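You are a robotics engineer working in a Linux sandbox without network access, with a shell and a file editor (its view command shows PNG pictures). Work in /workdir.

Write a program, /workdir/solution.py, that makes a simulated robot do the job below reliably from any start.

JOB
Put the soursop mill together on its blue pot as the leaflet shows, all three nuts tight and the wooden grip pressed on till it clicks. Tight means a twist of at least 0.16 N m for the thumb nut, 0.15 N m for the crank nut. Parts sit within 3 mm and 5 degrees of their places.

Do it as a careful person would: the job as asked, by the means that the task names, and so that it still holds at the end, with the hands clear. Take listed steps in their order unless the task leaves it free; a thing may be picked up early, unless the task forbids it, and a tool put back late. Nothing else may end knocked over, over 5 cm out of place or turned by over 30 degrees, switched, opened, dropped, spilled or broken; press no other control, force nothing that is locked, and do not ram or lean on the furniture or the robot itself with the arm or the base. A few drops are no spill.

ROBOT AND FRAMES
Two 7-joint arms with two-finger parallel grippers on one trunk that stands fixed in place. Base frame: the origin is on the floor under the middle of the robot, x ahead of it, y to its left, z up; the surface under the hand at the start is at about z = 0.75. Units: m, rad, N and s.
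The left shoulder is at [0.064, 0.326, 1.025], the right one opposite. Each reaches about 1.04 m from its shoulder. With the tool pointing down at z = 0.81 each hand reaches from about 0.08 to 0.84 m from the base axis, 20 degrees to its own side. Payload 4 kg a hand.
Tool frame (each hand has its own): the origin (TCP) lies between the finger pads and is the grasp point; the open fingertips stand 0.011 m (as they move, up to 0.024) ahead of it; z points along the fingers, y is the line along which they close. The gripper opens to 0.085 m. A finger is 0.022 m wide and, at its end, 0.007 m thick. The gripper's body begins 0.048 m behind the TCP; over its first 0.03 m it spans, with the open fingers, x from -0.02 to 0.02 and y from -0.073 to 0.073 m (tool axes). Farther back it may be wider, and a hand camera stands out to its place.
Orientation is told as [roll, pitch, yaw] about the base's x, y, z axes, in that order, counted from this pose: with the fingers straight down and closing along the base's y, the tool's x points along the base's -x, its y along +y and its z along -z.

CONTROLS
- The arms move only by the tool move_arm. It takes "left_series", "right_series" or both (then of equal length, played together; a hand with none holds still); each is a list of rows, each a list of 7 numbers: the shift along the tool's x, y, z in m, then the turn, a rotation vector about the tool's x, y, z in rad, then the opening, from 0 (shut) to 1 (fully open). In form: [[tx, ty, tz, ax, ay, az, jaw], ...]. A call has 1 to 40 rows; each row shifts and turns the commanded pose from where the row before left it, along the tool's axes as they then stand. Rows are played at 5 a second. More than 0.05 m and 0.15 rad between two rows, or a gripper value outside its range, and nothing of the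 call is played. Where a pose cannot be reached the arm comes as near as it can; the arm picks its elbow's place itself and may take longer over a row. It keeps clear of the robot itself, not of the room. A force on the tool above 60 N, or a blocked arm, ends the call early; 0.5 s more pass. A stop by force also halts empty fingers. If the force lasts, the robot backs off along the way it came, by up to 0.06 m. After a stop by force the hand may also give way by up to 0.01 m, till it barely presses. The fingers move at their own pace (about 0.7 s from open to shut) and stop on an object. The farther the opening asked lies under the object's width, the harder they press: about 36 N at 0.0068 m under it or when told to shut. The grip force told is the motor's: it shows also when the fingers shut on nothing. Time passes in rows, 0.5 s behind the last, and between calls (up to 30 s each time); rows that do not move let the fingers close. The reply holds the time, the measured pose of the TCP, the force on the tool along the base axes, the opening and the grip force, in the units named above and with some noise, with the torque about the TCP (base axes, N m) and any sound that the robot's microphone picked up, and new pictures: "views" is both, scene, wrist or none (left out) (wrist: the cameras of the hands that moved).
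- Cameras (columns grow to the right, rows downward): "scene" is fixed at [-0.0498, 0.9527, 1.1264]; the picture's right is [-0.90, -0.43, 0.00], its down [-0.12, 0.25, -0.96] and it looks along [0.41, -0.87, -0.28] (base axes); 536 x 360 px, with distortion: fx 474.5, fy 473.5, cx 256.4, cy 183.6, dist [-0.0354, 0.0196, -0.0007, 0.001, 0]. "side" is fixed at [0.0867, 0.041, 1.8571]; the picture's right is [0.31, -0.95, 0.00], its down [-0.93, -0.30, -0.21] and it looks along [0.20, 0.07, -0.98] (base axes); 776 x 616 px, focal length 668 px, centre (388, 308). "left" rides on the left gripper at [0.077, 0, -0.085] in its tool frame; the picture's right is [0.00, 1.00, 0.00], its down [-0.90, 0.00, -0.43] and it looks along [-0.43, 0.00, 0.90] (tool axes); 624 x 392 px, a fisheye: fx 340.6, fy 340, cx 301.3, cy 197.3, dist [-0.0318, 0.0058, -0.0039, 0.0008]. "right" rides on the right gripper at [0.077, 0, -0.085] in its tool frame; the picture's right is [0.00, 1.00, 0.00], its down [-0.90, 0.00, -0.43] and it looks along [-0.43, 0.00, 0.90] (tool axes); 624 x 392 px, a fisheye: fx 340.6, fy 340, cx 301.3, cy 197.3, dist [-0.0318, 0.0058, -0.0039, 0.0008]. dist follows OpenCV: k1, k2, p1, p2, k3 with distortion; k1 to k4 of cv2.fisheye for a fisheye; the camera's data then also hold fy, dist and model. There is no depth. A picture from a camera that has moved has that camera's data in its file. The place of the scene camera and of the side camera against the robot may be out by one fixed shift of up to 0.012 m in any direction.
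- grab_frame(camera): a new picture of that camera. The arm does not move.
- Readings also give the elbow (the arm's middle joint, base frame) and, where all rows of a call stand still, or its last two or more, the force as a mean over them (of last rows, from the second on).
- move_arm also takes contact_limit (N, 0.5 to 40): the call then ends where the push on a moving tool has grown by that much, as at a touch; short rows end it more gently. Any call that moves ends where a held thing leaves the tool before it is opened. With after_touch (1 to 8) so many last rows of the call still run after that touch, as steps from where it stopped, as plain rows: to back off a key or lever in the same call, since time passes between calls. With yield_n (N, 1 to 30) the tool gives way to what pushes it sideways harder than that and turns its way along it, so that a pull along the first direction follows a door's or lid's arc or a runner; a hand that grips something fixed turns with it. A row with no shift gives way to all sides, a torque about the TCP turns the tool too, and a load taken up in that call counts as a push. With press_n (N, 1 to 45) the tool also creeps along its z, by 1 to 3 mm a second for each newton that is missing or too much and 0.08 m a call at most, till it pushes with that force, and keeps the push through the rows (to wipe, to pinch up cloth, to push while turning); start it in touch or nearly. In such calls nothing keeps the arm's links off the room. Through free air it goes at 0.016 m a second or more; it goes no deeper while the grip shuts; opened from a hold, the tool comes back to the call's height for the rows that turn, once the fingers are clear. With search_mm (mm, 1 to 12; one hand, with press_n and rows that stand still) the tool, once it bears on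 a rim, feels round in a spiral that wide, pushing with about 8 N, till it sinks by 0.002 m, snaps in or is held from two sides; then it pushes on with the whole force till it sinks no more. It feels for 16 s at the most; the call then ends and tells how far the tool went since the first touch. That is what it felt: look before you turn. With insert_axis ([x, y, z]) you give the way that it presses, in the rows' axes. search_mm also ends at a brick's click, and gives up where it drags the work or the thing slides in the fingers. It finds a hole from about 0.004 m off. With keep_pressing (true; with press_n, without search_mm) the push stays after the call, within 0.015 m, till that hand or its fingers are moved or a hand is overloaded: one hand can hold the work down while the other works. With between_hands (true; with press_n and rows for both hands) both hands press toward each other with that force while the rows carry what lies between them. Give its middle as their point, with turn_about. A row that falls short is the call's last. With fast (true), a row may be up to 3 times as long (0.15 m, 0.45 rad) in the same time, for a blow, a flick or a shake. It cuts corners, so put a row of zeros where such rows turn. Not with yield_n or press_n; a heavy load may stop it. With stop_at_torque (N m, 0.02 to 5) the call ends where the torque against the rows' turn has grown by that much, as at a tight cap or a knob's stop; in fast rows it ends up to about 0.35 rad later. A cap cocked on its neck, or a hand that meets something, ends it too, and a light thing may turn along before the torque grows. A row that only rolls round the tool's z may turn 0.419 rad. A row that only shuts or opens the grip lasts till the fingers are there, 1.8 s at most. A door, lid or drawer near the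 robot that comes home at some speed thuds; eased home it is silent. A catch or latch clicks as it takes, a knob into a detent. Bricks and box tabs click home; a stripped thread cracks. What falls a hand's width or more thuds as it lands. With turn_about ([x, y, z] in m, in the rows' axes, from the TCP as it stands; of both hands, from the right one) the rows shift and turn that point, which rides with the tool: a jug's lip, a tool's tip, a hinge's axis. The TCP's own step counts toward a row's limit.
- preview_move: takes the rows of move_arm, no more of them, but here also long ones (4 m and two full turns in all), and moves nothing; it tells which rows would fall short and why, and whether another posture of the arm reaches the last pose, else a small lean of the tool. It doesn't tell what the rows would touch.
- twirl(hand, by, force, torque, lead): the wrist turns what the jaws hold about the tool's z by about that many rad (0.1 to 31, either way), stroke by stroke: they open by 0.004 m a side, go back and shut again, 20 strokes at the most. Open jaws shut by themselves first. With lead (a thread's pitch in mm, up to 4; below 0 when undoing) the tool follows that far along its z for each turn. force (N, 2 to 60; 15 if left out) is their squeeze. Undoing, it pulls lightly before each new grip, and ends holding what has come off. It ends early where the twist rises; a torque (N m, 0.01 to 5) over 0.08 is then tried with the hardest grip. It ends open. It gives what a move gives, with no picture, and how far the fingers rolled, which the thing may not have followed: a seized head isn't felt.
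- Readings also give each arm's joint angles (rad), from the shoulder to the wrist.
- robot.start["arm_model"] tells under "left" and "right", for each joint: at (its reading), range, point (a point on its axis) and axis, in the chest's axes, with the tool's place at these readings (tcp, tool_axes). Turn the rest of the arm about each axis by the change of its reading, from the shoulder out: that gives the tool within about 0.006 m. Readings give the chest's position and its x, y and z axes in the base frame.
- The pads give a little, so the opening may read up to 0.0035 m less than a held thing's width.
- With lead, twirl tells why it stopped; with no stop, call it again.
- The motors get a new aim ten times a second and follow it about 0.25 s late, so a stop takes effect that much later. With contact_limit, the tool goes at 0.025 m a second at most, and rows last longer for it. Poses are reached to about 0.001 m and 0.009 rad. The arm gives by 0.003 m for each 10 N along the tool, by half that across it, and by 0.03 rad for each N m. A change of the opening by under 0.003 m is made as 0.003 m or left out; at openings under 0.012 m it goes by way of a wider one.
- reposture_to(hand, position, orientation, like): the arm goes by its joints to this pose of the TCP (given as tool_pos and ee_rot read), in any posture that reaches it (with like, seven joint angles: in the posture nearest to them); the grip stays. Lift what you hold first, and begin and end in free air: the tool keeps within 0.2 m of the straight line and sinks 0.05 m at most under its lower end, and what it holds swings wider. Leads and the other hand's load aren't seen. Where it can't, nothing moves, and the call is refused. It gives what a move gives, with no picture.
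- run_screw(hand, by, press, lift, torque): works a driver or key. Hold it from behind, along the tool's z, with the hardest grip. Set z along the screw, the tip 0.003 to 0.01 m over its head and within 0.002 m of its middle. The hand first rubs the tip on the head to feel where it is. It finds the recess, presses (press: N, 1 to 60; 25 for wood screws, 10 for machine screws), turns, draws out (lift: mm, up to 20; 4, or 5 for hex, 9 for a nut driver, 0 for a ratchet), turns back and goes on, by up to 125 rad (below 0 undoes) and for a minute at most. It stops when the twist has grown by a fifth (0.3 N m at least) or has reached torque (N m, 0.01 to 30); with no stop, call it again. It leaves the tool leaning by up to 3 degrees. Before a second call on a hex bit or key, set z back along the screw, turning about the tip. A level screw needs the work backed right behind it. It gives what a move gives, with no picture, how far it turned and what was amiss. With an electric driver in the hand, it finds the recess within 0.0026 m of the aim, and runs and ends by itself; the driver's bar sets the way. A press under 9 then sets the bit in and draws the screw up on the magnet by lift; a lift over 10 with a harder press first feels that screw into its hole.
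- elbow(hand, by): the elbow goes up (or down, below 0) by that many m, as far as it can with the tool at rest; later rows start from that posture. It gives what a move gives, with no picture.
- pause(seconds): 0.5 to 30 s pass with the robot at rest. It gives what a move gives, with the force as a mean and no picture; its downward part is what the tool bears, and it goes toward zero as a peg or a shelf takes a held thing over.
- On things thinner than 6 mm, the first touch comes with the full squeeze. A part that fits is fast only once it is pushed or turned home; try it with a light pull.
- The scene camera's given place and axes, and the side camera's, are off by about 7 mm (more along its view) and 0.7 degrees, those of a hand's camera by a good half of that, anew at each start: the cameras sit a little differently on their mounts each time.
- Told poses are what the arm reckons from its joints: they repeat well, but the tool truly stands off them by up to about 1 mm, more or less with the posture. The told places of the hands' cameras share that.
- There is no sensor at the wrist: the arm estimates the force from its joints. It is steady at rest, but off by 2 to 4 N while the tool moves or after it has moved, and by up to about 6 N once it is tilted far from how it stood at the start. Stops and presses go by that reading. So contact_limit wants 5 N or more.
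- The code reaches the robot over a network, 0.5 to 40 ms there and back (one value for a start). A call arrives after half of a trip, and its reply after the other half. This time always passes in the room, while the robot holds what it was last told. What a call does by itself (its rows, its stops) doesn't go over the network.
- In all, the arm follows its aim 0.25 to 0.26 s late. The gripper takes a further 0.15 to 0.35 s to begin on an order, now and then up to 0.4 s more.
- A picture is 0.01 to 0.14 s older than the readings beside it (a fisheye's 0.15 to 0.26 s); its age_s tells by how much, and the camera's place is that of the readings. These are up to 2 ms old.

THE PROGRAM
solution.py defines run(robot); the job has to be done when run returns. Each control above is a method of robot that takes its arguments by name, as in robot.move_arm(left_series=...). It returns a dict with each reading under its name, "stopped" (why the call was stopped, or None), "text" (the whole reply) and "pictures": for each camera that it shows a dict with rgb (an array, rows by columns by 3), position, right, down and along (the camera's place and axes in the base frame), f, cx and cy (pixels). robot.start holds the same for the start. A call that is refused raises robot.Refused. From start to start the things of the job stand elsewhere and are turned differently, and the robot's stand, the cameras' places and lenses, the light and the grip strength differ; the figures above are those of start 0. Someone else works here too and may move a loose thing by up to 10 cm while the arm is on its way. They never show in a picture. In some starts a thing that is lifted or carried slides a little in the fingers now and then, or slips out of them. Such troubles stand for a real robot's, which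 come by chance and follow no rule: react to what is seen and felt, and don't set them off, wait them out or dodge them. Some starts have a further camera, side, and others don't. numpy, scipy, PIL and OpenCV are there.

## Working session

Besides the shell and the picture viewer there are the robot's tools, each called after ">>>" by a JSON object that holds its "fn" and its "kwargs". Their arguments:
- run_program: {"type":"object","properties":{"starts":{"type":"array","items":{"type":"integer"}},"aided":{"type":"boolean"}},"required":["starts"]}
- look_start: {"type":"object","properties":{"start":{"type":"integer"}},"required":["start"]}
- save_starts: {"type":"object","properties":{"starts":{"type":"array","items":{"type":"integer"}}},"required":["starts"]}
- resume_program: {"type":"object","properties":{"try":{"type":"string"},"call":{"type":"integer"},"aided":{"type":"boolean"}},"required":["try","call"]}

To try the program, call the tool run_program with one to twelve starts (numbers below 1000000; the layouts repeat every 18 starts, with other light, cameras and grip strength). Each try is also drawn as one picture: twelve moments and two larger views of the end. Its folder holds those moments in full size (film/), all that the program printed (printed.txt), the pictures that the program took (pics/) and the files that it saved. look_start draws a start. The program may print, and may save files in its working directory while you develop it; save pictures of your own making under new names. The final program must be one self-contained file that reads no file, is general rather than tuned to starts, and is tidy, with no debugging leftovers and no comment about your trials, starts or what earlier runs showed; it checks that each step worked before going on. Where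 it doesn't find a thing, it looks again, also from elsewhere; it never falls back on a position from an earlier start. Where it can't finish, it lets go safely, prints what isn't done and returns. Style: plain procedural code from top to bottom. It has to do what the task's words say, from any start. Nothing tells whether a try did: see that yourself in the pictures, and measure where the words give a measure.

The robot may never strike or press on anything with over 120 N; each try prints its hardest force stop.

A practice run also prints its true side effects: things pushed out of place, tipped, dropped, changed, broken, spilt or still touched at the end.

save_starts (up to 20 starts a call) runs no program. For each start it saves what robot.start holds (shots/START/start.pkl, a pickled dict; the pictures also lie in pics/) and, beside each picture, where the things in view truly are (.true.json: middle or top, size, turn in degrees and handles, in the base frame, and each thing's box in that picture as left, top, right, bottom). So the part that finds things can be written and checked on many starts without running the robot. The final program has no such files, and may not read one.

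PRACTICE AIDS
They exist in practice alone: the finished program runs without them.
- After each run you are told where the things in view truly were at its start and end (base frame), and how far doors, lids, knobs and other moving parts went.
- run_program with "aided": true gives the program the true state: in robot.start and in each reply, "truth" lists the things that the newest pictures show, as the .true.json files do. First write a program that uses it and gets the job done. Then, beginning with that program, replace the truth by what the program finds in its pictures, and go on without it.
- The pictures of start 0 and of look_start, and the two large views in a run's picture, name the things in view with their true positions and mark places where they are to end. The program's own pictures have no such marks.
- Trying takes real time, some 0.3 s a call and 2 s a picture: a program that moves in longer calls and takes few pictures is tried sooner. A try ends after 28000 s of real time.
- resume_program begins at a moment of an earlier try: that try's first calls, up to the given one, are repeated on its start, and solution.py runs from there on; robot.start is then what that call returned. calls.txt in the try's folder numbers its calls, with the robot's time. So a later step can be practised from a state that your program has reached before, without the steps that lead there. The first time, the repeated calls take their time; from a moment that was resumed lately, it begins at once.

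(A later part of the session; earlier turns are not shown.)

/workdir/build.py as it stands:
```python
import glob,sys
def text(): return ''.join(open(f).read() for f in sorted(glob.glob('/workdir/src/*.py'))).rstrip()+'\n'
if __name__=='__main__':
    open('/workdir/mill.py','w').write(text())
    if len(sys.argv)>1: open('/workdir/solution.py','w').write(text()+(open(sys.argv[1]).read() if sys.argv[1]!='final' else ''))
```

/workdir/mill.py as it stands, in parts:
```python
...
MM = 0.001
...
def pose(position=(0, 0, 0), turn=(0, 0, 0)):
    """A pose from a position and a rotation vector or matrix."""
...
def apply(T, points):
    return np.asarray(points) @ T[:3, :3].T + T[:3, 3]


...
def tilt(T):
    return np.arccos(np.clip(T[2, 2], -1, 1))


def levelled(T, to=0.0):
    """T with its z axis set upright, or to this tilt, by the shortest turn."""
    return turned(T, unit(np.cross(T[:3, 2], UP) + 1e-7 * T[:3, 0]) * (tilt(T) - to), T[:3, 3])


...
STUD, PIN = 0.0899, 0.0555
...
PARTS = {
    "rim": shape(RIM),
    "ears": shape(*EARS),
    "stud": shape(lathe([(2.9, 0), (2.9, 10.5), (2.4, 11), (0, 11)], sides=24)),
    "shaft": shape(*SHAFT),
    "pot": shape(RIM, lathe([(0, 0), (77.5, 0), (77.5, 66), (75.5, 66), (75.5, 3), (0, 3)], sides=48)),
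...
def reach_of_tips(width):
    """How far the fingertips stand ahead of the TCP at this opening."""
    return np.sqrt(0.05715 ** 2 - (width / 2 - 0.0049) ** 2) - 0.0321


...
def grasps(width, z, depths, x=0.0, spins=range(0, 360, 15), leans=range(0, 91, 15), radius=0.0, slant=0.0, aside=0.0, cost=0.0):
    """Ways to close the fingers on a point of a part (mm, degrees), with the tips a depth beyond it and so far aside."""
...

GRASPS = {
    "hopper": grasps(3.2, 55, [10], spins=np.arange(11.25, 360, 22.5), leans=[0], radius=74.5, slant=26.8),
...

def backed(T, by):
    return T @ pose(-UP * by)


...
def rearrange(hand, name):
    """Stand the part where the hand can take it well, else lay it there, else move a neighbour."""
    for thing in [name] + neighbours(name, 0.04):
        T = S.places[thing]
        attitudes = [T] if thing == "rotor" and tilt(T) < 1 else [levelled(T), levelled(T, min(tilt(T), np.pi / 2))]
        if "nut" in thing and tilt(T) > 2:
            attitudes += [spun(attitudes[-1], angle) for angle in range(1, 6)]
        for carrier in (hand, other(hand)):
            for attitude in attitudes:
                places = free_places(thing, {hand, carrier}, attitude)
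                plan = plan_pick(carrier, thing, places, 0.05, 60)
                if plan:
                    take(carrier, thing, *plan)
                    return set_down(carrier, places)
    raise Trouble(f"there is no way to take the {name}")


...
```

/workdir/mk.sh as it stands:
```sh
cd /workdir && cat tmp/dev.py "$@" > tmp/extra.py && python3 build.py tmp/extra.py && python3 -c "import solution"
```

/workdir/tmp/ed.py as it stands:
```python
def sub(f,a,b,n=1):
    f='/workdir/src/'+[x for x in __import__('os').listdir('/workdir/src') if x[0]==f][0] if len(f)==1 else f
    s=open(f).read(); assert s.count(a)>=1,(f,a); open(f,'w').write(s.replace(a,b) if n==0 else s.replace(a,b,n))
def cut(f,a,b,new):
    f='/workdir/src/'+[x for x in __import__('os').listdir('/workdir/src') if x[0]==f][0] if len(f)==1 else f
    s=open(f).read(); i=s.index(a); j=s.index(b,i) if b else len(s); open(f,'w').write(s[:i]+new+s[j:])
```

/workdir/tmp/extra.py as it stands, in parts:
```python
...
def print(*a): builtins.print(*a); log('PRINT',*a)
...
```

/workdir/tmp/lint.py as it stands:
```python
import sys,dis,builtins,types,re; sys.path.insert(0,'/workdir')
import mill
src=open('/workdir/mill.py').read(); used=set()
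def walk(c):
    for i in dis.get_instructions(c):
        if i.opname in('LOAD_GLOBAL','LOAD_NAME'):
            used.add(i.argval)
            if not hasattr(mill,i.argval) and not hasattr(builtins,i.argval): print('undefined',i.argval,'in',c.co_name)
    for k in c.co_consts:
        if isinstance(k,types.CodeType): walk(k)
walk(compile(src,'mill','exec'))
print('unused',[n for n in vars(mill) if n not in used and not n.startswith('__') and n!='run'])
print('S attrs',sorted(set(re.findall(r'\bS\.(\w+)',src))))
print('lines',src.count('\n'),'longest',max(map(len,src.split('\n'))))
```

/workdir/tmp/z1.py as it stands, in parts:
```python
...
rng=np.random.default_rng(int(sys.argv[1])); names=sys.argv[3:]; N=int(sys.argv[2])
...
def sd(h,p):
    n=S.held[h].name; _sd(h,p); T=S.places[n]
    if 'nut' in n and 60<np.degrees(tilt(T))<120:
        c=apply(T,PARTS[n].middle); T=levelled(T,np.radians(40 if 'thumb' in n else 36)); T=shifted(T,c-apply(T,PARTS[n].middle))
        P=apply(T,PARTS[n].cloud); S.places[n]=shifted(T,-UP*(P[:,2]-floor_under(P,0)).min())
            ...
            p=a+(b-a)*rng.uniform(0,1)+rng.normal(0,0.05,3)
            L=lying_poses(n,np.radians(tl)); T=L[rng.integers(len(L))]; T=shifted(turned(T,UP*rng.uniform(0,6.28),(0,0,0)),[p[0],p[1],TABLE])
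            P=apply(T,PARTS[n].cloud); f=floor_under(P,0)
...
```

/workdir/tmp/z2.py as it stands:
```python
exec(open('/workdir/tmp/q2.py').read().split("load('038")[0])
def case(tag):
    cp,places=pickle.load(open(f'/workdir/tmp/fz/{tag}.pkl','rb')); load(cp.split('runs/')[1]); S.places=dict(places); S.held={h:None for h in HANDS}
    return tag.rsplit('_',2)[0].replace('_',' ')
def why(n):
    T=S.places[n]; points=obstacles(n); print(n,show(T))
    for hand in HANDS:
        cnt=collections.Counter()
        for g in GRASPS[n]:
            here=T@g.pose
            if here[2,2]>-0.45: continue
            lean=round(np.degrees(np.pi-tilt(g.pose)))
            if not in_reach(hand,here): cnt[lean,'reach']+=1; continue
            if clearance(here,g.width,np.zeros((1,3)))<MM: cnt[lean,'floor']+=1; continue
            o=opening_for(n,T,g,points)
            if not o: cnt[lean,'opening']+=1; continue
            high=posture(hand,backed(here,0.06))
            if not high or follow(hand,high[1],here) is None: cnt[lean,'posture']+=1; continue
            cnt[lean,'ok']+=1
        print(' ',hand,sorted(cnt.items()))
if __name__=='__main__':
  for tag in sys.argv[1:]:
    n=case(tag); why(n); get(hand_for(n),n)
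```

```bash
cd /workdir && pkill -f z1.py; cat tmp/z1a.txt | tail -n +16; cat > tmp/e1.py <<'EOF'
from ed import *
cut('i','GRASPS = {','def backed','''def end_to_end(length):
    """Ways to take a round part that lies on its side by its two ends."""
    return [grasp for slant in (90, -90) for grasp in grasps(length, length / 2, [7, 4, 1], leans=[0], slant=slant, cost=2)]


GRASPS = {
    "hopper": grasps(3.2, 55, [10], spins=np.arange(11.25, 360, 22.5), leans=[0], radius=74.5, slant=26.8),
    "sieve": grasps(16, 12, [6.5, 3], leans=[0, 15]) + grasps(16, 12, [3], leans=[30], cost=1),
    "rotor": grasps(10, 70, [12]),
    "spring": grasps(17.8, 11, [4, 1.5, -0.5]) + end_to_end(21.5),
    "bush": grasps(22.4, 4.5, [3, 1.5, -1]) + grasps(22.4, 4.5, [0, -1.5], leans=[30, 45], aside=6, cost=1),
    "bar": [grasp for x in (0, -25, 25, -45, 45, -70, 70)
            for grasp in grasps(23.7, 3, [2.5, 1.2, 0, -1.5], x, [0, 180], [0, 15, 30], cost=3 * bool(x) + abs(x) / 50)],
    "first thumb nut": grasps(25, 10.7, [5.5, 3.5, 1]) + grasps(25, 10.7, [3.5, 1, -1.5], leans=[120, 135, 150])
    + grasps(25, 10.7, [1, -1.5], leans=[120, 135], aside=-7),
    "crank": [grasp for x in (10, 22, 34) for grasp in grasps(20.8, 6, [4.5, 2, 0], x, [0, 180], [0, 15, 30, 105, 120], cost=x / 50)]
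    + [grasp for slant in (90, -90) for grasp in grasps(12, 6, [5, 2], 25, [0, 180], [0, 15], slant=slant)]
    + grasps(8, 23, [2, 0.5], PIN / MM, [90, 270], [45, 60], cost=1),
    "crank nut": grasps(28.6, 9, [5, 3, 1], leans=range(0, 151, 15)) + grasps(28.6, 9, [1, -1], leans=[120, 135], aside=-5),
    "grip": grasps(26.8, 31, [8, 5, 2]) + end_to_end(42),
}
GRASPS["second thumb nut"] = GRASPS["first thumb nut"]


''')
sub('i','''        attitudes = [T] if thing == "rotor" and tilt(T) < 1 else [levelled(T), levelled(T, min(tilt(T), np.pi / 2))]
''','''        tilts = [0] + [to for to in (0.3, 1.15) if tilt(T) > to + 0.6] + [min(tilt(T), np.pi / 2)]
        attitudes = [T] if thing == "rotor" and tilt(T) < 1 else [levelled(T, to) for to in tilts]
''')
sub('i','"""Stand the part where the hand can take it well, else lay it there, else move a neighbour."""','"""Put the part where the hand can take it well, as near upright as it can be brought; else move a neighbour."""')
sub('/workdir/tmp/z1.py',"    if 'nut' in n and 60<np.degrees(tilt(T))<120:\n        c=apply(T,PARTS[n].middle); T=levelled(T,np.radians(40 if 'thumb' in n else 36));",
"    up=0.01<tilt(T)<0.35 and n!='rotor' or n=='crank' and abs(tilt(T)-1.15)<0.02\n    if up or 'nut' in n and 60<np.degrees(tilt(T))<120:\n        c=apply(T,PARTS[n].middle); T=levelled(T,0 if up else np.radians(40 if 'thumb' in n else 36));")
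sub('/workdir/tmp/z1.py',"T=L[rng.integers(len(L))];","L=[x for x in L if n!='crank' or tl==0 or (abs(x[2,0])<0.02 if tl==90 else x[2,0]>0.25)]; T=L[rng.integers(len(L))];")
EOF
PYTHONPATH=tmp python3 tmp/e1.py && python3 build.py && (OMP_NUM_THREADS=1 timeout 400 python3 tmp/z1.py 1 20 spring bush "first thumb nut" grip sieve > tmp/z1a.txt 2>&1 &) ; OMP_NUM_THREADS=1 timeout 400 python3 tmp/z1.py 2 24 crank bar "crank nut" > tmp/z1b.txt 2>&1; sleep 60; cat tmp/z1a.txt tmp/z1b.txt
```

```text
  FAIL bush_1_25 98 [ 515. -316.  770.] tilt 90.0@82 yaw 82.6 pot 452 near 28 takes 5 the bush could not be taken up
bush [((0, False), 3), ((0, True), 13), ((90, False), 6), ((90, True), 8)] 133
  FAIL first_thumb_nut_1_23 73 [549. 135. 754.] tilt 40.0@-34 yaw 145.5 pot 94 near 4 takes 1 there is no way to take the fi
first thumb nut [((0, True), 8), ((40, False), 1), ((40, True), 13), ((180, True), 4)] 15
  FAIL grip_1_5 87 [ 515. -113.  761.] tilt 85.0@-25 yaw 154.7 pot 112 near 22 takes 1 there is no way to take the gr
  FAIL spring_1_11 79 [ 536. -124.  759.] tilt 90.0@80 yaw -118.3 pot 102 near 11 takes 1 there is no way to take the sp
spring [((0, True), 5), ((90, False), 1), ((90, True), 14)] 33
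  FAIL bush_1_2 98 [ 588. -302.  769.] tilt 90.0@-168 yaw -149.3 pot 442 near 3 takes 1 there is no way to take the bu
  FAIL bush_1_12 78 [543.  -7. 761.] tilt 90.0@-180 yaw 80.7 pot 110 near 21 takes 1 there is no way to take the bu
  FAIL bush_1_16 82 [415. -13. 761.] tilt 90.0@-114 yaw 8.1 pot 87 near 5 takes 1 there is no way to take the bu
bush [((0, True), 8), ((90, False), 3), ((90, True), 9)] 28
first thumb nut [((0, True), 3), ((40, True), 9), ((180, True), 6)] 18
grip [((0, True), 7), ((85, True), 13)] 37
sieve [((0, True), 20)] 2
  FAIL crank_2_1 87 [ 562. -208.  765.] tilt 165.0@97 yaw 103.6 pot 163 near 50 takes 1 there is no way to take the cr
  FAIL crank_2_3 89 [638. -75. 765.] tilt 165.0@155 yaw 149.0 pot 98 near 6 takes 1 there is no way to take the cr
  FAIL crank_2_5 83 [529. 174. 759.] tilt 90.0@-113 yaw 157.3 pot 116 near 31 takes 1 there is no way to take the cr
  FAIL crank_2_7 88 [ 550. -106.  765.] tilt 165.0@21 yaw 14.4 pot 116 near 23 takes 1 there is no way to take the cr
  FAIL crank_2_8 82 [304.  69. 750.] tilt 0.0@0 yaw -62.6 pot 122 near 31 takes 1 there is no way to take the cr
  FAIL crank_2_9 83 [382. -44. 750.] tilt 0.0@0 yaw 105.5 pot 121 near 26 takes 1 there is no way to take the cr
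  FAIL crank_2_12 73 [635. 107. 759.] tilt 90.0@173 yaw -96.7 pot 112 near 12 takes 1 there is no way to take the cr
  FAIL crank_2_17 73 [497. -50. 760.] tilt 90.0@109 yaw -160.5 pot 106 near 9 takes 1 there is no way to take the cr
  FAIL crank_2_22 79 [ 465. -177.  764.] tilt 165.0@41 yaw 34.6 pot 168 near 16 takes 2 there is no way to take the cr
crank [((0, False), 2), ((0, True), 9), ((90, False), 3), ((90, True), 6), ((165, False), 4)] 25
  FAIL bar_2_7 89 [655. -64. 750.] tilt 0.0@0 yaw -3.1 pot 101 near 9 takes 1 there is no way to take the ba
  FAIL bar_2_11 79 [ 523. -116.  749.] tilt 0.0@0 yaw 112.7 pot 114 near 15 takes 1 there is no way to take the ba
  FAIL bar_2_15 79 [ 626. -154.  749.] tilt 0.0@0 yaw 10.9 pot 123 near 33 takes 1 there is no way to take the ba
bar [((0, False), 3), ((0, True), 21)] 14
  FAIL crank_nut_2_2 73 [462. -36. 753.] tilt 36.0@96 yaw -123.7 pot 95 near 3 takes 1 there is no way to take the cr
  FAIL crank_nut_2_5 98 [529.  35. 755.] tilt 36.0@-22 yaw -90.4 pot 107 near 16 takes 1 there is no way to take the cr
crank nut [((0, True), 7), ((36, False), 2), ((36, True), 5), ((170, True), 10)] 59
```

```bash
cd /workdir && python3 tmp/z2.py crank_2_1 crank_2_22 crank_2_8 crank_2_5 bar_2_15 crank_nut_2_5 | cut -c1-420
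```

```text
039_start87/cp_740_crank.pkl
crank [ 562. -208.  765.] tilt 165.0@97 yaw 103.6
  left [((105, 'floor'), 11), ((105, 'opening'), 7), ((120, 'floor'), 2), ((120, 'opening'), 16)]
  right [((105, 'floor'), 11), ((105, 'opening'), 7), ((120, 'floor'), 2), ((120, 'opening'), 16)]
there is no way to take the crank
  time 3
039_start79/cp_588_crank.pkl
crank [ 465. -177.  764.] tilt 165.0@41 yaw 34.6
  left [((105, 'reach'), 18), ((120, 'floor'), 2), ((120, 'opening'), 16)]
  right [((105, 'reach'), 18), ((120, 'floor'), 2), ((120, 'opening'), 16)]
  take right grip 0
  down [ 428. -116.  753.] tilt 0.0@-67 yaw -8.3
there is no way to take the crank
  time 5
039_start82/cp_641_crank.pkl
crank [304.  69. 750.] tilt 0.0@0 yaw -62.6
  left [((0, 'opening'), 18), ((15, 'floor'), 24), ((15, 'opening'), 12), ((30, 'floor'), 18), ((30, 'reach'), 18), ((45, 'opening'), 4), ((45, 'posture'), 4), ((60, 'floor'), 4), ((60, 'opening'), 3), ((60, 'posture'), 1)]
  right [((0, 'opening'), 18), ((15, 'floor'), 24), ((15, 'opening'), 12), ((30, 'floor'), 36), ((45, 'opening'), 4), ((45, 'posture'), 4), ((60, 'floor'), 2), ((60, 'opening'), 2), ((60, 'reach'), 4)]
there is no way to take the crank
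  time 2
039_start83/cp_848_crank.pkl
crank [529. 174. 759.] tilt 90.0@-113 yaw 157.3
  left [((45, 'floor'), 4), ((60, 'opening'), 4), ((90, 'opening'), 12)]
  right [((45, 'floor'), 4), ((60, 'opening'), 4), ((90, 'opening'), 12)]
there is no way to take the crank
  time 1
039_start79/cp_370_bar.pkl
bar [ 626. -154.  749.] tilt 0.0@0 yaw 10.9
  left [((0, 'floor'), 4), ((0, 'opening'), 12), ((0, 'reach'), 40), ((15, 'floor'), 48), ((15, 'reach'), 64), ((30, 'floor'), 56), ((30, 'reach'), 56)]
  right [((0, 'floor'), 14), ((0, 'opening'), 42), ((15, 'floor'), 104), ((15, 'reach'), 8), ((30, 'floor'), 72), ((30, 'reach'), 40)]
there is no way to take the bar
  time 2
039_start98/cp_677_crank_nut.pkl
crank nut [529.  35. 755.] tilt 36.0@-22 yaw -90.4
  left [((0, 'reach'), 72), ((15, 'floor'), 42), ((15, 'opening'), 18), ((15, 'reach'), 84), ((30, 'floor'), 38), ((30, 'opening'), 28), ((30, 'reach'), 54), ((45, 'floor'), 50), ((45, 'opening'), 22), ((45, 'reach'), 12), ((60, 'floor'), 54), ((60, 'opening'), 12), ((75, 'floor'), 48), ((75, 'opening'), 6), ((90, 'floor'), 29), ((90, 'opening'), 1)]
  right [((0, 'floor'), 66), ((0, 'opening'), 6), ((15, 'floor'), 60), ((15, 'opening'), 18), ((15, 'reach'), 66), ((30, 'floor'), 50), ((30, 'opening'), 28), ((30, 'reach'), 42), ((45, 'floor'), 38), ((45, 'opening'), 22), ((45, 'reach'), 24), ((60, 'floor'), 36), ((60, 'opening'), 12), ((60, 'reach'), 18), ((75, 'floor'), 36), ((75, 'opening'), 6), ((75, 'reach'), 12), ((90, 'floor'), 29), ((90, 'opening'), 1)]
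there is no way to take the crank nut
  time 4
```

```bash
cd /workdir && sh mk.sh && python3 tmp/lint.py; python3 tmp/q2.py | grep -v "down\|time" | cut -c1-60 | xargs | cut -c1-1200
```

```text
unused []
S attrs ['aim', 'arms', 'before', 'chance', 'clicked', 'fast', 'held', 'mount', 'mounted', 'now', 'opening', 'places', 'resting', 'robot', 'samples', 'searches', 'table', 'troubled', 'wall', 'wrong']
lines 1885 longest 140
038_start55/cp_179_hopper.pkl take left hopper 27 take left hopper 27 038_start70/cp_591_crank.pkl take right crank 90 take right crank 45 take right crank 0 038_start70/cp_763_crank.pkl take right crank 90 take right crank 60 take right crank 0 038_start80/cp_841_crank_nut.pkl take right crank nut 15 038_start80/cp_841_crank_nut.pkl take right crank nut 135 take right crank nut 45 take right crank nut 15 034_start62/cp_583_first_thumb_nut.pkl take left first thumb nut 135 take left first thumb nut 30 take left first thumb nut 0 038_start80/cp_841_crank_nut.pkl take right crank nut 120 take right crank nut 45 take right crank nut 15 034_start62/cp_583_first_thumb_nut.pkl take left first thumb nut 120 take left first thumb nut 30 take left first thumb nut 0 038_start80/cp_841_crank_nut.pkl take right crank nut 120 take right crank nut 45 take right crank nut 15 034_start62/cp_583_first_thumb_nut.pkl take left first thumb nut 135 take left first thumb nut 45 take left first thumb nut 0
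```

```bash
cd /workdir && python3 - <<'EOF'
from mill import *
for n,T in (('bush',np.eye(4)),('crank nut',pose((0,0,0.018),(np.pi,0,0)))):
    for g in GRASPS[n][-4:]+GRASPS[n][-8:-4]:
        h=T@g.pose; print(n,(apply(h,[[11*MM,0,reach_of_tips(g.width)],[-11*MM,0,reach_of_tips(g.width)]])*1000).round(1).tolist())
EOF
```

```text
bush [[-14.2, 3.8, 13.0], [4.2, -1.1, 2.0]]
bush [[-13.5, 3.6, 14.3], [4.9, -1.3, 3.3]]
bush [[-11.6, 3.1, 16.5], [3.4, -0.9, 1.0]]
bush [[-10.6, 2.8, 17.6], [4.4, -1.2, 2.0]]
bush [[-3.4, 0.9, 1.0], [11.6, -3.1, 16.5]]
bush [[-4.4, 1.2, 2.0], [10.6, -2.8, 17.6]]
bush [[-4.2, 1.1, 2.0], [14.2, -3.8, 13.0]]
bush [[-4.9, 1.3, 3.3], [13.5, -3.6, 14.3]]
crank nut [[2.1, 0.6, 3.3], [-8.6, -2.3, 22.4]]
crank nut [[3.7, 1.0, 4.3], [-6.9, -1.8, 23.4]]
crank nut [[3.4, 0.9, 4.1], [-11.6, -3.1, 19.6]]
crank nut [[4.8, 1.3, 5.5], [-10.2, -2.7, 21.0]]
crank nut [[11.6, 3.1, 19.6], [-3.4, -0.9, 4.1]]
crank nut [[10.2, 2.7, 21.0], [-4.8, -1.3, 5.5]]
crank nut [[8.6, 2.3, 22.4], [-2.1, -0.6, 3.3]]
crank nut [[6.9, 1.8, 23.4], [-3.7, -1.0, 4.3]]
```

>>> {"fn": "run_program", "kwargs": {"starts": [90,91,92,93,94,95,96,97,99,100,101,102], "aided": false}}

```text
start 90: the program ran to its end; ended at 2011 s after 857 calls; force stops 0; side effects: none; picture: runs/041_start90/film.png
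truly, at the start (base frame, m): enamel catch pot middle [0.478, 0.113, 0.785], turned 172.0 degrees; mill hopper middle [0.494, 0.443, 0.799], turned -99.0 degrees; sieve disc middle [0.292, 0.277, 0.768], turned 52.0 degrees; red paddle rotor middle [0.551, -0.276, 0.808], turned -111.0 degrees; coil spring middle [0.558, -0.181, 0.769], turned 8.0 degrees; brass bush middle [0.425, -0.328, 0.763], turned -13.0 degrees; bridge bar middle [0.306, -0.209, 0.771], turned -90.0 degrees; crank arm middle [0.422, -0.274, 0.773], turned 82.0 degrees; thumb nut middle [0.463, 0.287, 0.766], turned -164.0 degrees; thumb nut middle [0.358, 0.509, 0.766], turned 67.0 degrees; crank nut middle [0.318, -0.064, 0.762], turned -164.0 degrees; wooden crank grip middle [0.524, -0.142, 0.771], turned -150.0 degrees; soursop mill parts board middle [0.416, -0.21, 0.764], turned -90.0 degrees; soursop mill parts board middle [0.428, 0.374, 0.754], turned -96.0 degrees; soursop mill leaflet middle [0.742, 0.043, 0.883], turned -84.0 degrees
truly, at the end (base frame, m): enamel catch pot middle [0.481, 0.114, 0.785], turned 169.0 degrees; mill hopper middle [0.482, 0.113, 0.841], turned -115.0 degrees; sieve disc middle [0.481, 0.112, 0.814], turned 41.0 degrees; red paddle rotor middle [0.482, 0.113, 0.861], turned -113.0 degrees; coil spring middle [0.482, 0.112, 0.845], turned -1.0 degrees; brass bush middle [0.482, 0.113, 0.861], turned 29.0 degrees; bridge bar middle [0.482, 0.113, 0.869], turned -115.0 degrees; crank arm middle [0.495, 0.14, 0.904], turned 64.0 degrees; thumb nut middle [0.52, 0.195, 0.88], turned 179.0 degrees; thumb nut middle [0.443, 0.032, 0.88], turned 43.0 degrees; crank nut middle [0.483, 0.115, 0.911], turned 71.0 degrees; wooden crank grip middle [0.507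, 0.165, 0.921], turned 116.0 degrees; soursop mill parts board middle [0.428, 0.374, 0.754], turned -96.0 degrees; soursop mill parts board middle [0.416, -0.21, 0.764], turned -90.0 degrees
The mill is together.

start 91: the program ran to its end; ended at 2209 s after 991 calls; force stops 0; side effects: none; picture: runs/041_start91/film.png
truly, at the start (base frame, m): enamel catch pot middle [0.512, 0.049, 0.785], turned 8.0 degrees; mill hopper middle [0.547, 0.44, 0.799], turned -109.0 degrees; sieve disc middle [0.365, 0.286, 0.768], turned -91.0 degrees; red paddle rotor middle [0.606, -0.364, 0.802], turned -133.0 degrees; coil spring middle [0.546, -0.188, 0.769], turned 45.0 degrees; brass bush middle [0.262, -0.316, 0.761], turned 104.0 degrees; bridge bar middle [0.307, -0.275, 0.771], turned -85.0 degrees; crank arm middle [0.308, -0.109, 0.76], turned -5.0 degrees; thumb nut middle [0.48, 0.258, 0.766], turned -156.0 degrees; thumb nut middle [0.299, 0.385, 0.761], turned 153.0 degrees; crank nut middle [0.403, -0.122, 0.764], turned 154.0 degrees; wooden crank grip middle [0.529, -0.136, 0.771], turned -119.0 degrees; soursop mill parts board middle [0.416, -0.265, 0.764], turned -85.0 degrees; soursop mill leaflet middle [0.745, 0.083, 0.883], turned -92.0 degrees; soursop mill parts board middle [0.462, 0.344, 0.754], turned -91.0 degrees
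truly, at the end (base frame, m): enamel catch pot middle [0.504, 0.052, 0.785], turned 2.0 degrees; mill hopper middle [0.505, 0.053, 0.841], turned 60.0 degrees; sieve disc middle [0.505, 0.052, 0.814], turned -101.0 degrees; red paddle rotor middle [0.505, 0.053, 0.861], turned -118.0 degrees; coil spring middle [0.504, 0.053, 0.845], turned 35.0 degrees; brass bush middle [0.505, 0.053, 0.861], turned 57.0 degrees; bridge bar middle [0.506, 0.053, 0.869], turned 60.0 degrees; crank arm middle [0.519, 0.078, 0.904], turned 59.0 degrees; thumb nut middle [0.551, 0.131, 0.88], turned 167.0 degrees; thumb nut middle [0.46, -0.025, 0.88], turned 141.0 degrees; crank nut middle [0.505, 0.055, 0.911], turned 164.0 degrees; wooden crank grip middle [0.534, 0.103, 0.922], turned 156.0 degrees; soursop mill parts board middle [0.416, -0.265, 0.764], turned -85.0 degrees; soursop mill parts board middle [0.462, 0.344, 0.754], turned -91.0 degrees
The mill is together.

start 92: the program ran to its end; ended at 1980 s after 1055 calls; force stops 0; side effects: none; picture: runs/041_start92/film.png
truly, at the start (base frame, m): enamel catch pot middle [0.589, 0.036, 0.785], turned 135.0 degrees; mill hopper middle [0.587, 0.354, 0.799], turned -89.0 degrees; sieve disc middle [0.418, 0.242, 0.768], turned 107.0 degrees; red paddle rotor middle [0.68, -0.358, 0.804], turned 107.0 degrees; coil spring middle [0.678, -0.229, 0.769], turned 125.0 degrees; brass bush middle [0.557, -0.218, 0.763], turned -63.0 degrees; bridge bar middle [0.415, -0.262, 0.771], turned -90.0 degrees; crank arm middle [0.597, -0.207, 0.773], turned -121.0 degrees; thumb nut middle [0.382, 0.436, 0.766], turned 30.0 degrees; thumb nut middle [0.449, 0.47, 0.766], turned -119.0 degrees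; crank nut middle [0.665, -0.142, 0.767], turned -121.0 degrees; wooden crank grip middle [0.578, -0.443, 0.763], turned 146.0 degrees; soursop mill parts board middle [0.527, 0.353, 0.754], turned -89.0 degrees; soursop mill parts board middle [0.525, -0.262, 0.764], turned -90.0 degrees; soursop mill leaflet middle [0.838, 0.011, 0.883], turned -97.0 degrees
truly, at the end (base frame, m): enamel catch pot middle [0.528, 0.103, 0.785], turned 93.0 degrees; mill hopper middle [0.529, 0.102, 0.841], turned -10.0 degrees; sieve disc middle [0.528, 0.102, 0.814], turned 23.0 degrees; red paddle rotor middle [0.528, 0.101, 0.861], turned -2.0 degrees; coil spring middle [0.527, 0.101, 0.845], turned 50.0 degrees; brass bush middle [0.528, 0.101, 0.861], turned -148.0 degrees; bridge bar middle [0.529, 0.102, 0.869], turned 170.0 degrees; crank arm middle [0.597, -0.207, 0.773], turned -120.0 degrees; thumb nut middle [0.618, 0.086, 0.88], turned -81.0 degrees; thumb nut middle [0.502, 0.194, 0.762], turned 87.0 degrees; crank nut middle [0.665, -0.142, 0.767], turned -121.0 degrees; wooden crank grip middle [0.494, -0.372, 0.779], turned -104.0 degrees; soursop mill parts board middle [0.525, -0.262, 0.764], turned -90.0 degrees
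Trouble: the fingers lost the first thumb nut.
Trouble: the fingers lost the first thumb nut.
Trouble: the first thumb nut was not found.
Trouble: the seat of the first thumb nut was not made out.
Trouble: the first thumb nut was not found.
Trouble: the first thumb nut was not found.
Trouble: the first thumb nut was not found.
Not done: first thumb nut, second thumb nut, crank, crank nut, grip.

start 93: the program ran to its end; ended at 1968 s after 841 calls; force stops 0; side effects: none; picture: runs/041_start93/film.png
truly, at the start (base frame, m): enamel catch pot middle [0.501, 0.085, 0.785], turned -171.0 degrees; mill hopper middle [0.542, 0.379, 0.799], turned -93.0 degrees; sieve disc middle [0.345, 0.332, 0.768], turned -159.0 degrees; red paddle rotor middle [0.617, -0.138, 0.809], turned 171.0 degrees; coil spring middle [0.435, -0.295, 0.769], turned 66.0 degrees; brass bush middle [0.393, -0.119, 0.755], turned -50.0 degrees; bridge bar middle [0.376, -0.291, 0.771], turned -84.0 degrees; crank arm middle [0.641, -0.334, 0.773], turned -119.0 degrees; thumb nut middle [0.427, 0.468, 0.766], turned 4.0 degrees; thumb nut middle [0.375, 0.481, 0.766], turned 59.0 degrees; crank nut middle [0.313, -0.253, 0.762], turned -96.0 degrees; wooden crank grip middle [0.415, -0.255, 0.771], turned 115.0 degrees; soursop mill parts board middle [0.482, 0.381, 0.754], turned -93.0 degrees; soursop mill parts board middle [0.486, -0.281, 0.764], turned -84.0 degrees; soursop mill leaflet middle [0.797, 0.12, 0.883], turned -86.0 degrees
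truly, at the end (base frame, m): enamel catch pot middle [0.502, 0.084, 0.785], turned -178.0 degrees; mill hopper middle [0.502, 0.083, 0.841], turned -117.0 degrees; sieve disc middle [0.501, 0.082, 0.814], turned -168.0 degrees; red paddle rotor middle [0.502, 0.084, 0.861], turned 64.0 degrees; coil spring middle [0.502, 0.083, 0.845], turned 73.0 degrees; brass bush middle [0.502, 0.084, 0.861], turned -54.0 degrees; bridge bar middle [0.502, 0.083, 0.869], turned 63.0 degrees; crank arm middle [0.514, 0.11, 0.904], turned 63.0 degrees; thumb nut middle [0.462, 0.003, 0.88], turned -29.0 degrees; thumb nut middle [0.542, 0.164, 0.88], turned 24.0 degrees; crank nut middle [0.502, 0.085, 0.911], turned -142.0 degrees; wooden crank grip middle [0.527, 0.136, 0.921], turned -162.0 degrees; soursop mill parts board middle [0.486, -0.281, 0.764], turned -84.0 degrees; soursop mill parts board middle [0.482, 0.381, 0.754], turned -93.0 degrees
The mill is together.

start 94: the program ran to its end; ended at 2090 s after 903 calls; force stops 0; side effects: none; picture: runs/041_start94/film.png
truly, at the start (base frame, m): enamel catch pot middle [0.49, 0.031, 0.785], turned 93.0 degrees; mill hopper middle [0.506, 0.289, 0.799], turned 6.0 degrees; sieve disc middle [0.307, 0.255, 0.768], turned -22.0 degrees; red paddle rotor middle [0.481, -0.295, 0.809], turned 12.0 degrees; coil spring middle [0.578, -0.252, 0.769], turned -89.0 degrees; brass bush middle [0.309, -0.404, 0.76], turned -16.0 degrees; bridge bar middle [0.314, -0.263, 0.771], turned -88.0 degrees; crank arm middle [0.56, -0.123, 0.773], turned -77.0 degrees; thumb nut middle [0.394, 0.482, 0.761], turned -18.0 degrees; thumb nut middle [0.31, 0.42, 0.766], turned 168.0 degrees; crank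 nut middle [0.449, -0.131, 0.767], turned 39.0 degrees; wooden crank grip middle [0.27, -0.159, 0.771], turned 86.0 degrees; soursop mill parts board middle [0.424, -0.259, 0.764], turned -88.0 degrees; soursop mill parts board middle [0.424, 0.339, 0.754], turned -90.0 degrees; soursop mill leaflet middle [0.744, 0.065, 0.883], turned -88.0 degrees
truly, at the end (base frame, m): enamel catch pot middle [0.49, 0.033, 0.785], turned 87.0 degrees; mill hopper middle [0.491, 0.034, 0.841], turned -128.0 degrees; sieve disc middle [0.491, 0.034, 0.814], turned -41.0 degrees; red paddle rotor middle [0.491, 0.034, 0.861], turned 54.0 degrees; coil spring middle [0.492, 0.033, 0.845], turned -113.0 degrees; brass bush middle [0.492, 0.034, 0.861], turned 52.0 degrees; bridge bar middle [0.491, 0.034, 0.869], turned 51.0 degrees; crank arm middle [0.509, 0.056, 0.905], turned 51.0 degrees; thumb nut middle [0.435, -0.036, 0.88], turned 45.0 degrees; thumb nut middle [0.547, 0.105, 0.88], turned 122.0 degrees; crank nut middle [0.492, 0.035, 0.911], turned -4.0 degrees; wooden crank grip middle [0.526, 0.078, 0.923], turned 30.0 degrees; soursop mill parts board middle [0.424, -0.259, 0.764], turned -88.0 degrees; soursop mill parts board middle [0.424, 0.339, 0.754], turned -90.0 degrees
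The mill is together.

start 95: the program ran to its end; ended at 2144 s after 932 calls; force stops 0; side effects: none; picture: runs/041_start95/film.png
truly, at the start (base frame, m): enamel catch pot middle [0.539, 0.138, 0.785], turned -27.0 degrees; mill hopper middle [0.563, 0.524, 0.799], turned 80.0 degrees; sieve disc middle [0.348, 0.403, 0.768], turned 23.0 degrees; red paddle rotor middle [0.61, -0.327, 0.801], turned 159.0 degrees; coil spring middle [0.594, -0.162, 0.769], turned -53.0 degrees; brass bush middle [0.552, -0.205, 0.763], turned -79.0 degrees; bridge bar middle [0.357, -0.17, 0.771], turned -88.0 degrees; crank arm middle [0.428, -0.103, 0.776], turned -8.0 degrees; thumb nut middle [0.424, 0.573, 0.766], turned 2.0 degrees; thumb nut middle [0.556, 0.346, 0.766], turned -111.0 degrees; crank nut middle [0.538, -0.019, 0.762], turned -177.0 degrees; wooden crank grip middle [0.546, -0.102, 0.771], turned -73.0 degrees; soursop mill parts board middle [0.467, -0.166, 0.764], turned -88.0 degrees; soursop mill parts board middle [0.489, 0.472, 0.754], turned -92.0 degrees
truly, at the end (base frame, m): enamel catch pot middle [0.52, 0.142, 0.785], turned -38.0 degrees; mill hopper middle [0.521, 0.143, 0.841], turned 50.0 degrees; sieve disc middle [0.52, 0.143, 0.814], turned -4.0 degrees; red paddle rotor middle [0.521, 0.144, 0.861], turned -128.0 degrees; coil spring middle [0.521, 0.143, 0.845], turned -86.0 degrees; brass bush middle [0.521, 0.143, 0.861], turned -68.0 degrees; bridge bar middle [0.521, 0.142, 0.869], turned 49.0 degrees; crank arm middle [0.538, 0.165, 0.905], turned 49.0 degrees; thumb nut middle [0.462, 0.075, 0.88], turned -19.0 degrees; thumb nut middle [0.579, 0.212, 0.88], turned -162.0 degrees; crank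 nut middle [0.521, 0.144, 0.911], turned -159.0 degrees; wooden crank grip middle [0.557, 0.186, 0.923], turned 163.0 degrees; soursop mill parts board middle [0.489, 0.472, 0.754], turned -92.0 degrees
The mill is together.

start 96: the program ran to its end; ended at 2056 s after 874 calls; force stops 0; side effects: none; picture: runs/041_start96/film.png
truly, at the start (base frame, m): enamel catch pot middle [0.529, 0.101, 0.785], turned -33.0 degrees; mill hopper middle [0.531, 0.422, 0.799], turned 77.0 degrees; sieve disc middle [0.36, 0.342, 0.768], turned -88.0 degrees; red paddle rotor middle [0.627, -0.307, 0.809], turned 85.0 degrees; coil spring middle [0.649, -0.227, 0.758], turned 91.0 degrees; brass bush middle [0.63, -0.069, 0.755], turned 4.0 degrees; bridge bar middle [0.364, -0.24, 0.771], turned -87.0 degrees; crank arm middle [0.466, -0.357, 0.773], turned 0.0 degrees; thumb nut middle [0.366, 0.532, 0.766], turned -167.0 degrees; thumb nut middle [0.342, 0.481, 0.766], turned 71.0 degrees; crank nut middle [0.422, -0.07, 0.759], turned -83.0 degrees; wooden crank grip middle [0.579, -0.15, 0.771], turned 37.0 degrees; soursop mill parts board middle [0.473, -0.235, 0.764], turned -87.0 degrees; soursop mill parts board middle [0.452, 0.406, 0.754], turned -88.0 degrees; soursop mill leaflet middle [0.793, 0.135, 0.883], turned -87.0 degrees
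truly, at the end (base frame, m): enamel catch pot middle [0.536, 0.099, 0.785], turned -38.0 degrees; mill hopper middle [0.536, 0.097, 0.841], turned 63.0 degrees; sieve disc middle [0.535, 0.098, 0.814], turned -103.0 degrees; red paddle rotor middle [0.536, 0.098, 0.861], turned 63.0 degrees; coil spring middle [0.536, 0.099, 0.845], turned -139.0 degrees; brass bush middle [0.536, 0.099, 0.861], turned -42.0 degrees; bridge bar middle [0.536, 0.098, 0.869], turned 63.0 degrees; crank arm middle [0.549, 0.124, 0.905], turned 63.0 degrees; thumb nut middle [0.495, 0.017, 0.88], turned 160.0 degrees; thumb nut middle [0.577, 0.177, 0.88], turned 46.0 degrees; crank nut middle [0.537, 0.099, 0.911], turned -67.0 degrees; wooden crank grip middle [0.562, 0.149, 0.922], turned -68.0 degrees; soursop mill parts board middle [0.452, 0.406, 0.754], turned -88.0 degrees; soursop mill parts board middle [0.473, -0.235, 0.764], turned -87.0 degrees
The mill is together.

start 97: the program ran to its end; ended at 2529 s after 1049 calls; force stops 0; side effects: none; picture: runs/041_start97/film.png
truly, at the start (base frame, m): enamel catch pot middle [0.604, -0.033, 0.785], turned 157.0 degrees; mill hopper middle [0.674, 0.348, 0.799], turned 53.0 degrees; sieve disc middle [0.448, 0.152, 0.768], turned -160.0 degrees; red paddle rotor middle [0.697, -0.42, 0.808], turned 69.0 degrees; coil spring middle [0.483, -0.432, 0.769], turned -4.0 degrees; brass bush middle [0.589, -0.496, 0.763], turned 125.0 degrees; bridge bar middle [0.461, -0.344, 0.771], turned -101.0 degrees; crank arm middle [0.403, -0.352, 0.77], turned 96.0 degrees; thumb nut middle [0.46, 0.327, 0.766], turned -80.0 degrees; thumb nut middle [0.502, 0.326, 0.766], turned -13.0 degrees;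 crank nut middle [0.517, -0.363, 0.767], turned -11.0 degrees; wooden crank grip middle [0.693, -0.333, 0.771], turned -129.0 degrees; soursop mill parts board middle [0.586, 0.253, 0.754], turned -80.0 degrees; soursop mill parts board middle [0.57, -0.364, 0.764], turned -101.0 degrees; soursop mill leaflet middle [0.88, -0.037, 0.883], turned -89.0 degrees
truly, at the end (base frame, m): enamel catch pot middle [0.583, -0.06, 0.785], turned 153.0 degrees; mill hopper middle [0.583, -0.061, 0.841], turned -150.0 degrees; sieve disc middle [0.582, -0.062, 0.814], turned 162.0 degrees; red paddle rotor middle [0.583, -0.061, 0.861], turned 31.0 degrees; coil spring middle [0.583, -0.062, 0.845], turned -23.0 degrees; brass bush middle [0.583, -0.061, 0.861], turned 82.0 degrees; bridge bar middle [0.582, -0.061, 0.869], turned -150.0 degrees; crank arm middle [0.607, -0.047, 0.904], turned 30.0 degrees; thumb nut middle [0.504, -0.105, 0.88], turned -99.0 degrees; thumb nut middle [0.661, -0.016, 0.88], turned -77.0 degrees; crank nut middle [0.584, -0.061, 0.911], turned -9.0 degrees; wooden crank grip middle [0.632, -0.032, 0.922], turned -33.0 degrees; soursop mill parts board middle [0.57, -0.364, 0.764], turned -101.0 degrees
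Trouble: the fingers lost the first thumb nut.
Trouble: the fingers lost the first thumb nut.
Trouble: the fingers lost the first thumb nut.
Trouble: the seat of the first thumb nut was not made out.
The mill is together.

start 99: the program ran to its end; ended at 2211 s after 987 calls; force stops 0; side effects: none; picture: runs/041_start99/film.png
truly, at the start (base frame, m): enamel catch pot middle [0.379, 0.042, 0.785], turned 157.0 degrees; mill hopper middle [0.568, 0.404, 0.799], turned -16.0 degrees; sieve disc middle [0.319, 0.271, 0.768], turned -16.0 degrees; red paddle rotor middle [0.418, -0.432, 0.801], turned -28.0 degrees; coil spring middle [0.574, -0.152, 0.769], turned 140.0 degrees; brass bush middle [0.362, -0.402, 0.759], turned 180.0 degrees; bridge bar middle [0.315, -0.251, 0.771], turned -98.0 degrees; crank arm middle [0.44, -0.125, 0.772], turned 56.0 degrees; thumb nut middle [0.302, 0.381, 0.766], turned 62.0 degrees; thumb nut middle [0.36, 0.48, 0.761], turned 31.0 degrees; crank nut middle [0.55, -0.259, 0.767], turned -41.0 degrees; wooden crank grip middle [0.424, -0.266, 0.771], turned -156.0 degrees; soursop mill parts board middle [0.424, -0.266, 0.764], turned -98.0 degrees; soursop mill parts board middle [0.444, 0.335, 0.754], turned -90.0 degrees; soursop mill leaflet middle [0.751, 0.006, 0.883], turned -95.0 degrees
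truly, at the end (base frame, m): enamel catch pot middle [0.397, 0.015, 0.785], turned 127.0 degrees; mill hopper middle [0.396, 0.015, 0.841], turned -11.0 degrees; sieve disc middle [0.396, 0.016, 0.814], turned -89.0 degrees; red paddle rotor middle [0.396, 0.015, 0.861], turned 127.0 degrees; coil spring middle [0.397, 0.014, 0.845], turned 23.0 degrees; brass bush middle [0.397, 0.014, 0.861], turned -3.0 degrees; bridge bar middle [0.396, 0.015, 0.869], turned 168.0 degrees; crank arm middle [0.413, -0.009, 0.904], turned -54.0 degrees; thumb nut middle [0.484, -0.003, 0.88], turned -29.0 degrees; thumb nut middle [0.307, 0.033, 0.88], turned -20.0 degrees; crank nut middle [0.397, 0.013, 0.911], turned -155.0 degrees; wooden crank grip middle [0.463, -0.272, 0.779], turned -13.0 degrees; soursop mill leaflet middle [0.751, 0.006, 0.883], turned -95.0 degrees; soursop mill parts board middle [0.444, 0.335, 0.754], turned -90.0 degrees
Trouble: the bush slipped out of the fingers.
Trouble: the second thumb nut slipped out of the fingers.
Trouble: the left hand fell short of [0.35 0.07 1.12].
Trouble: the left hand fell short of [0.35 0.07 1.21].
Trouble: the left hand fell short of [0.35 0.06 1.17].
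Trouble: the left hand fell short of [0.35 0.06 1.17].
Trouble: the left hand fell short of [0.35 0.06 1.17].
Trouble: the left hand fell short of [0.35 0.06 1.17].
Trouble: the left hand fell short of [0.35 0.06 1.17].
Trouble: the left hand fell short of [0.35 0.06 1.17].
Trouble: the left hand fell short of [0.35 0.06 1.17].
Trouble: the right arm met something: stopped (right hand): the arm was blocked; the commanded pose is now the measured one.
Not done: crank nut, grip.

start 100: the program ran to its end; ended at 2432 s after 989 calls; force stops 0; side effects: none; picture: runs/041_start100/film.png
truly, at the start (base frame, m): enamel catch pot middle [0.444, 0.064, 0.785], turned -85.0 degrees; mill hopper middle [0.506, 0.327, 0.799], turned -95.0 degrees; sieve disc middle [0.266, 0.304, 0.768], turned 92.0 degrees; red paddle rotor middle [0.615, -0.285, 0.801], turned 75.0 degrees; coil spring middle [0.482, -0.372, 0.758], turned -178.0 degrees; brass bush middle [0.272, -0.069, 0.755], turned 5.0 degrees; bridge bar middle [0.315, -0.221, 0.771], turned -88.0 degrees; crank arm middle [0.391, -0.147, 0.783], turned 90.0 degrees; thumb nut middle [0.371, 0.492, 0.766], turned -21.0 degrees; thumb nut middle [0.372, 0.347, 0.766], turned -168.0 degrees; crank nut middle [0.44, -0.342, 0.767], turned -8.0 degrees; wooden crank grip middle [0.542, -0.119, 0.771], turned 77.0 degrees; soursop mill parts board middle [0.425, -0.217, 0.764], turned -88.0 degrees; soursop mill parts board middle [0.42, 0.392, 0.754], turned -100.0 degrees; soursop mill leaflet middle [0.743, 0.007, 0.883], turned -90.0 degrees
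truly, at the end (base frame, m): enamel catch pot middle [0.437, 0.061, 0.785], turned -91.0 degrees; mill hopper middle [0.438, 0.061, 0.841], turned -161.0 degrees; sieve disc middle [0.437, 0.061, 0.814], turned 42.0 degrees; red paddle rotor middle [0.437, 0.061, 0.861], turned 21.0 degrees; coil spring middle [0.436, 0.06, 0.845], turned -169.0 degrees; brass bush middle [0.437, 0.06, 0.861], turned 17.0 degrees; bridge bar middle [0.438, 0.06, 0.869], turned 19.0 degrees; crank arm middle [0.465, 0.07, 0.904], turned 18.0 degrees; thumb nut middle [0.523, 0.09, 0.88], turned -102.0 degrees; thumb nut middle [0.353, 0.031, 0.88], turned 169.0 degrees; crank nut middle [0.439, 0.061, 0.911], turned -51.0 degrees; wooden crank grip middle [0.492, 0.079, 0.922], turned -53.0 degrees; soursop mill parts board middle [0.42, 0.392, 0.754], turned -100.0 degrees; soursop mill parts board middle [0.425, -0.217, 0.764], turned -88.0 degrees
Trouble: the fingers lost the first thumb nut.
Trouble: the fingers lost the first thumb nut.
The mill is together.

start 101: the program ran to its end; ended at 2558 s after 1171 calls; force stops 0; side effects: none; picture: runs/041_start101/film.png
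truly, at the start (base frame, m): enamel catch pot middle [0.458, 0.059, 0.785], turned -71.0 degrees; mill hopper middle [0.55, 0.39, 0.799], turned -102.0 degrees; sieve disc middle [0.383, 0.291, 0.768], turned -88.0 degrees; red paddle rotor middle [0.59, -0.398, 0.808], turned 4.0 degrees; coil spring middle [0.419, -0.12, 0.761], turned 46.0 degrees; brass bush middle [0.467, -0.272, 0.763], turned -137.0 degrees; bridge bar middle [0.398, -0.278, 0.771], turned -88.0 degrees; crank arm middle [0.338, -0.201, 0.768], turned -91.0 degrees; thumb nut middle [0.401, 0.477, 0.766], turned 169.0 degrees; thumb nut middle [0.64, 0.22, 0.761], turned -111.0 degrees; crank nut middle [0.63, -0.283, 0.767], turned 107.0 degrees; wooden crank grip middle [0.481, -0.204, 0.771], turned -115.0 degrees; soursop mill parts board middle [0.508, -0.274, 0.764], turned -88.0 degrees; soursop mill parts board middle [0.475, 0.354, 0.754], turned -88.0 degrees; soursop mill leaflet middle [0.773, 0.107, 0.883], turned -91.0 degrees
truly, at the end (base frame, m): enamel catch pot middle [0.457, 0.062, 0.785], turned -76.0 degrees; mill hopper middle [0.457, 0.061, 0.841], turned -131.0 degrees; sieve disc middle [0.457, 0.06, 0.814], turned -106.0 degrees; red paddle rotor middle [0.458, 0.061, 0.861], turned 57.0 degrees; coil spring middle [0.457, 0.061, 0.845], turned 91.0 degrees; brass bush middle [0.458, 0.061, 0.861], turned -126.0 degrees; bridge bar middle [0.457, 0.061, 0.869], turned 49.0 degrees; crank arm middle [0.474, 0.085, 0.905], turned 55.0 degrees; thumb nut middle [0.398, -0.007, 0.88], turned 137.0 degrees; thumb nut middle [0.516, 0.129, 0.88], turned 98.0 degrees; crank nut middle [0.458, 0.062, 0.911], turned 76.0 degrees; wooden crank grip middle [0.712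, -0.248, 0.763], turned -117.0 degrees; soursop mill parts board middle [0.508, -0.274, 0.764], turned -88.0 degrees; soursop mill parts board middle [0.475, 0.354, 0.754], turned -88.0 degrees
Trouble: the grip slipped out of the fingers.
Trouble: the grip was not found.
Trouble: the grip was not found.
Trouble: the grip was not found.
Trouble: the grip was not found.
Trouble: the grip was not found.
Trouble: the grip was not found.
Trouble: the grip was not found.
Trouble: the grip was not found.
Trouble: the grip was not found.
Trouble: the grip was not found.
Trouble: the grip was not found.
Not done: grip.

start 102: the program ran to its end; ended at 2116 s after 1069 calls; force stops 0; side effects: none; picture: runs/041_start102/film.png
truly, at the start (base frame, m): enamel catch pot middle [0.397, 0.047, 0.785], turned 156.0 degrees; mill hopper middle [0.516, 0.377, 0.799], turned -73.0 degrees; sieve disc middle [0.302, 0.259, 0.768], turned 43.0 degrees; red paddle rotor middle [0.44, -0.382, 0.805], turned -107.0 degrees; coil spring middle [0.441, -0.271, 0.769], turned 135.0 degrees; brass bush middle [0.27, -0.175, 0.763], turned -67.0 degrees; bridge bar middle [0.319, -0.253, 0.771], turned -85.0 degrees; crank arm middle [0.42, -0.168, 0.773], turned 101.0 degrees; thumb nut middle [0.316, 0.475, 0.766], turned 16.0 degrees; thumb nut middle [0.337, 0.421, 0.766], turned -145.0 degrees; crank nut middle [0.277, -0.11, 0.762], turned 56.0 degrees; wooden crank grip middle [0.539, -0.274, 0.771], turned 128.0 degrees; soursop mill parts board middle [0.428, -0.242, 0.764], turned -85.0 degrees; soursop mill parts board middle [0.439, 0.35, 0.754], turned -88.0 degrees; soursop mill leaflet middle [0.736, 0.021, 0.883], turned -88.0 degrees
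truly, at the end (base frame, m): enamel catch pot middle [0.398, 0.045, 0.785], turned 146.0 degrees; mill hopper middle [0.399, 0.043, 0.841], turned -140.0 degrees; sieve disc middle [0.4, 0.043, 0.814], turned 21.0 degrees; red paddle rotor middle [0.401, 0.043, 0.861], turned -133.0 degrees; coil spring middle [0.401, 0.044, 0.845], turned 116.0 degrees; brass bush middle [0.401, 0.043, 0.861], turned -99.0 degrees; bridge bar middle [0.4, 0.043, 0.869], turned 40.0 degrees; crank arm middle [0.421, 0.065, 0.903], turned 47.0 degrees; thumb nut middle [0.468, 0.102, 0.88], turned -13.0 degrees; thumb nut middle [0.33, -0.015, 0.88], turned 179.0 degrees; crank nut middle [0.406, -0.055, 0.759], turned -140.0 degrees; wooden crank grip middle [0.536, -0.211, 0.779], turned -15.0 degrees; soursop mill parts board middle [0.428, -0.242, 0.764], turned -85.0 degrees; soursop mill parts board middle [0.439, 0.35, 0.754], turned -88.0 degrees
Trouble: the crank nut slipped out of the fingers.
Trouble: the crank nut was not found.
Trouble: the crank nut was not found.
Trouble: the crank nut was not found.
Trouble: the crank nut was not found.
Trouble: the crank nut was not found.
Trouble: the crank nut was not found.
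Trouble: the crank nut was not found.
Not done: crank nut, grip.
```

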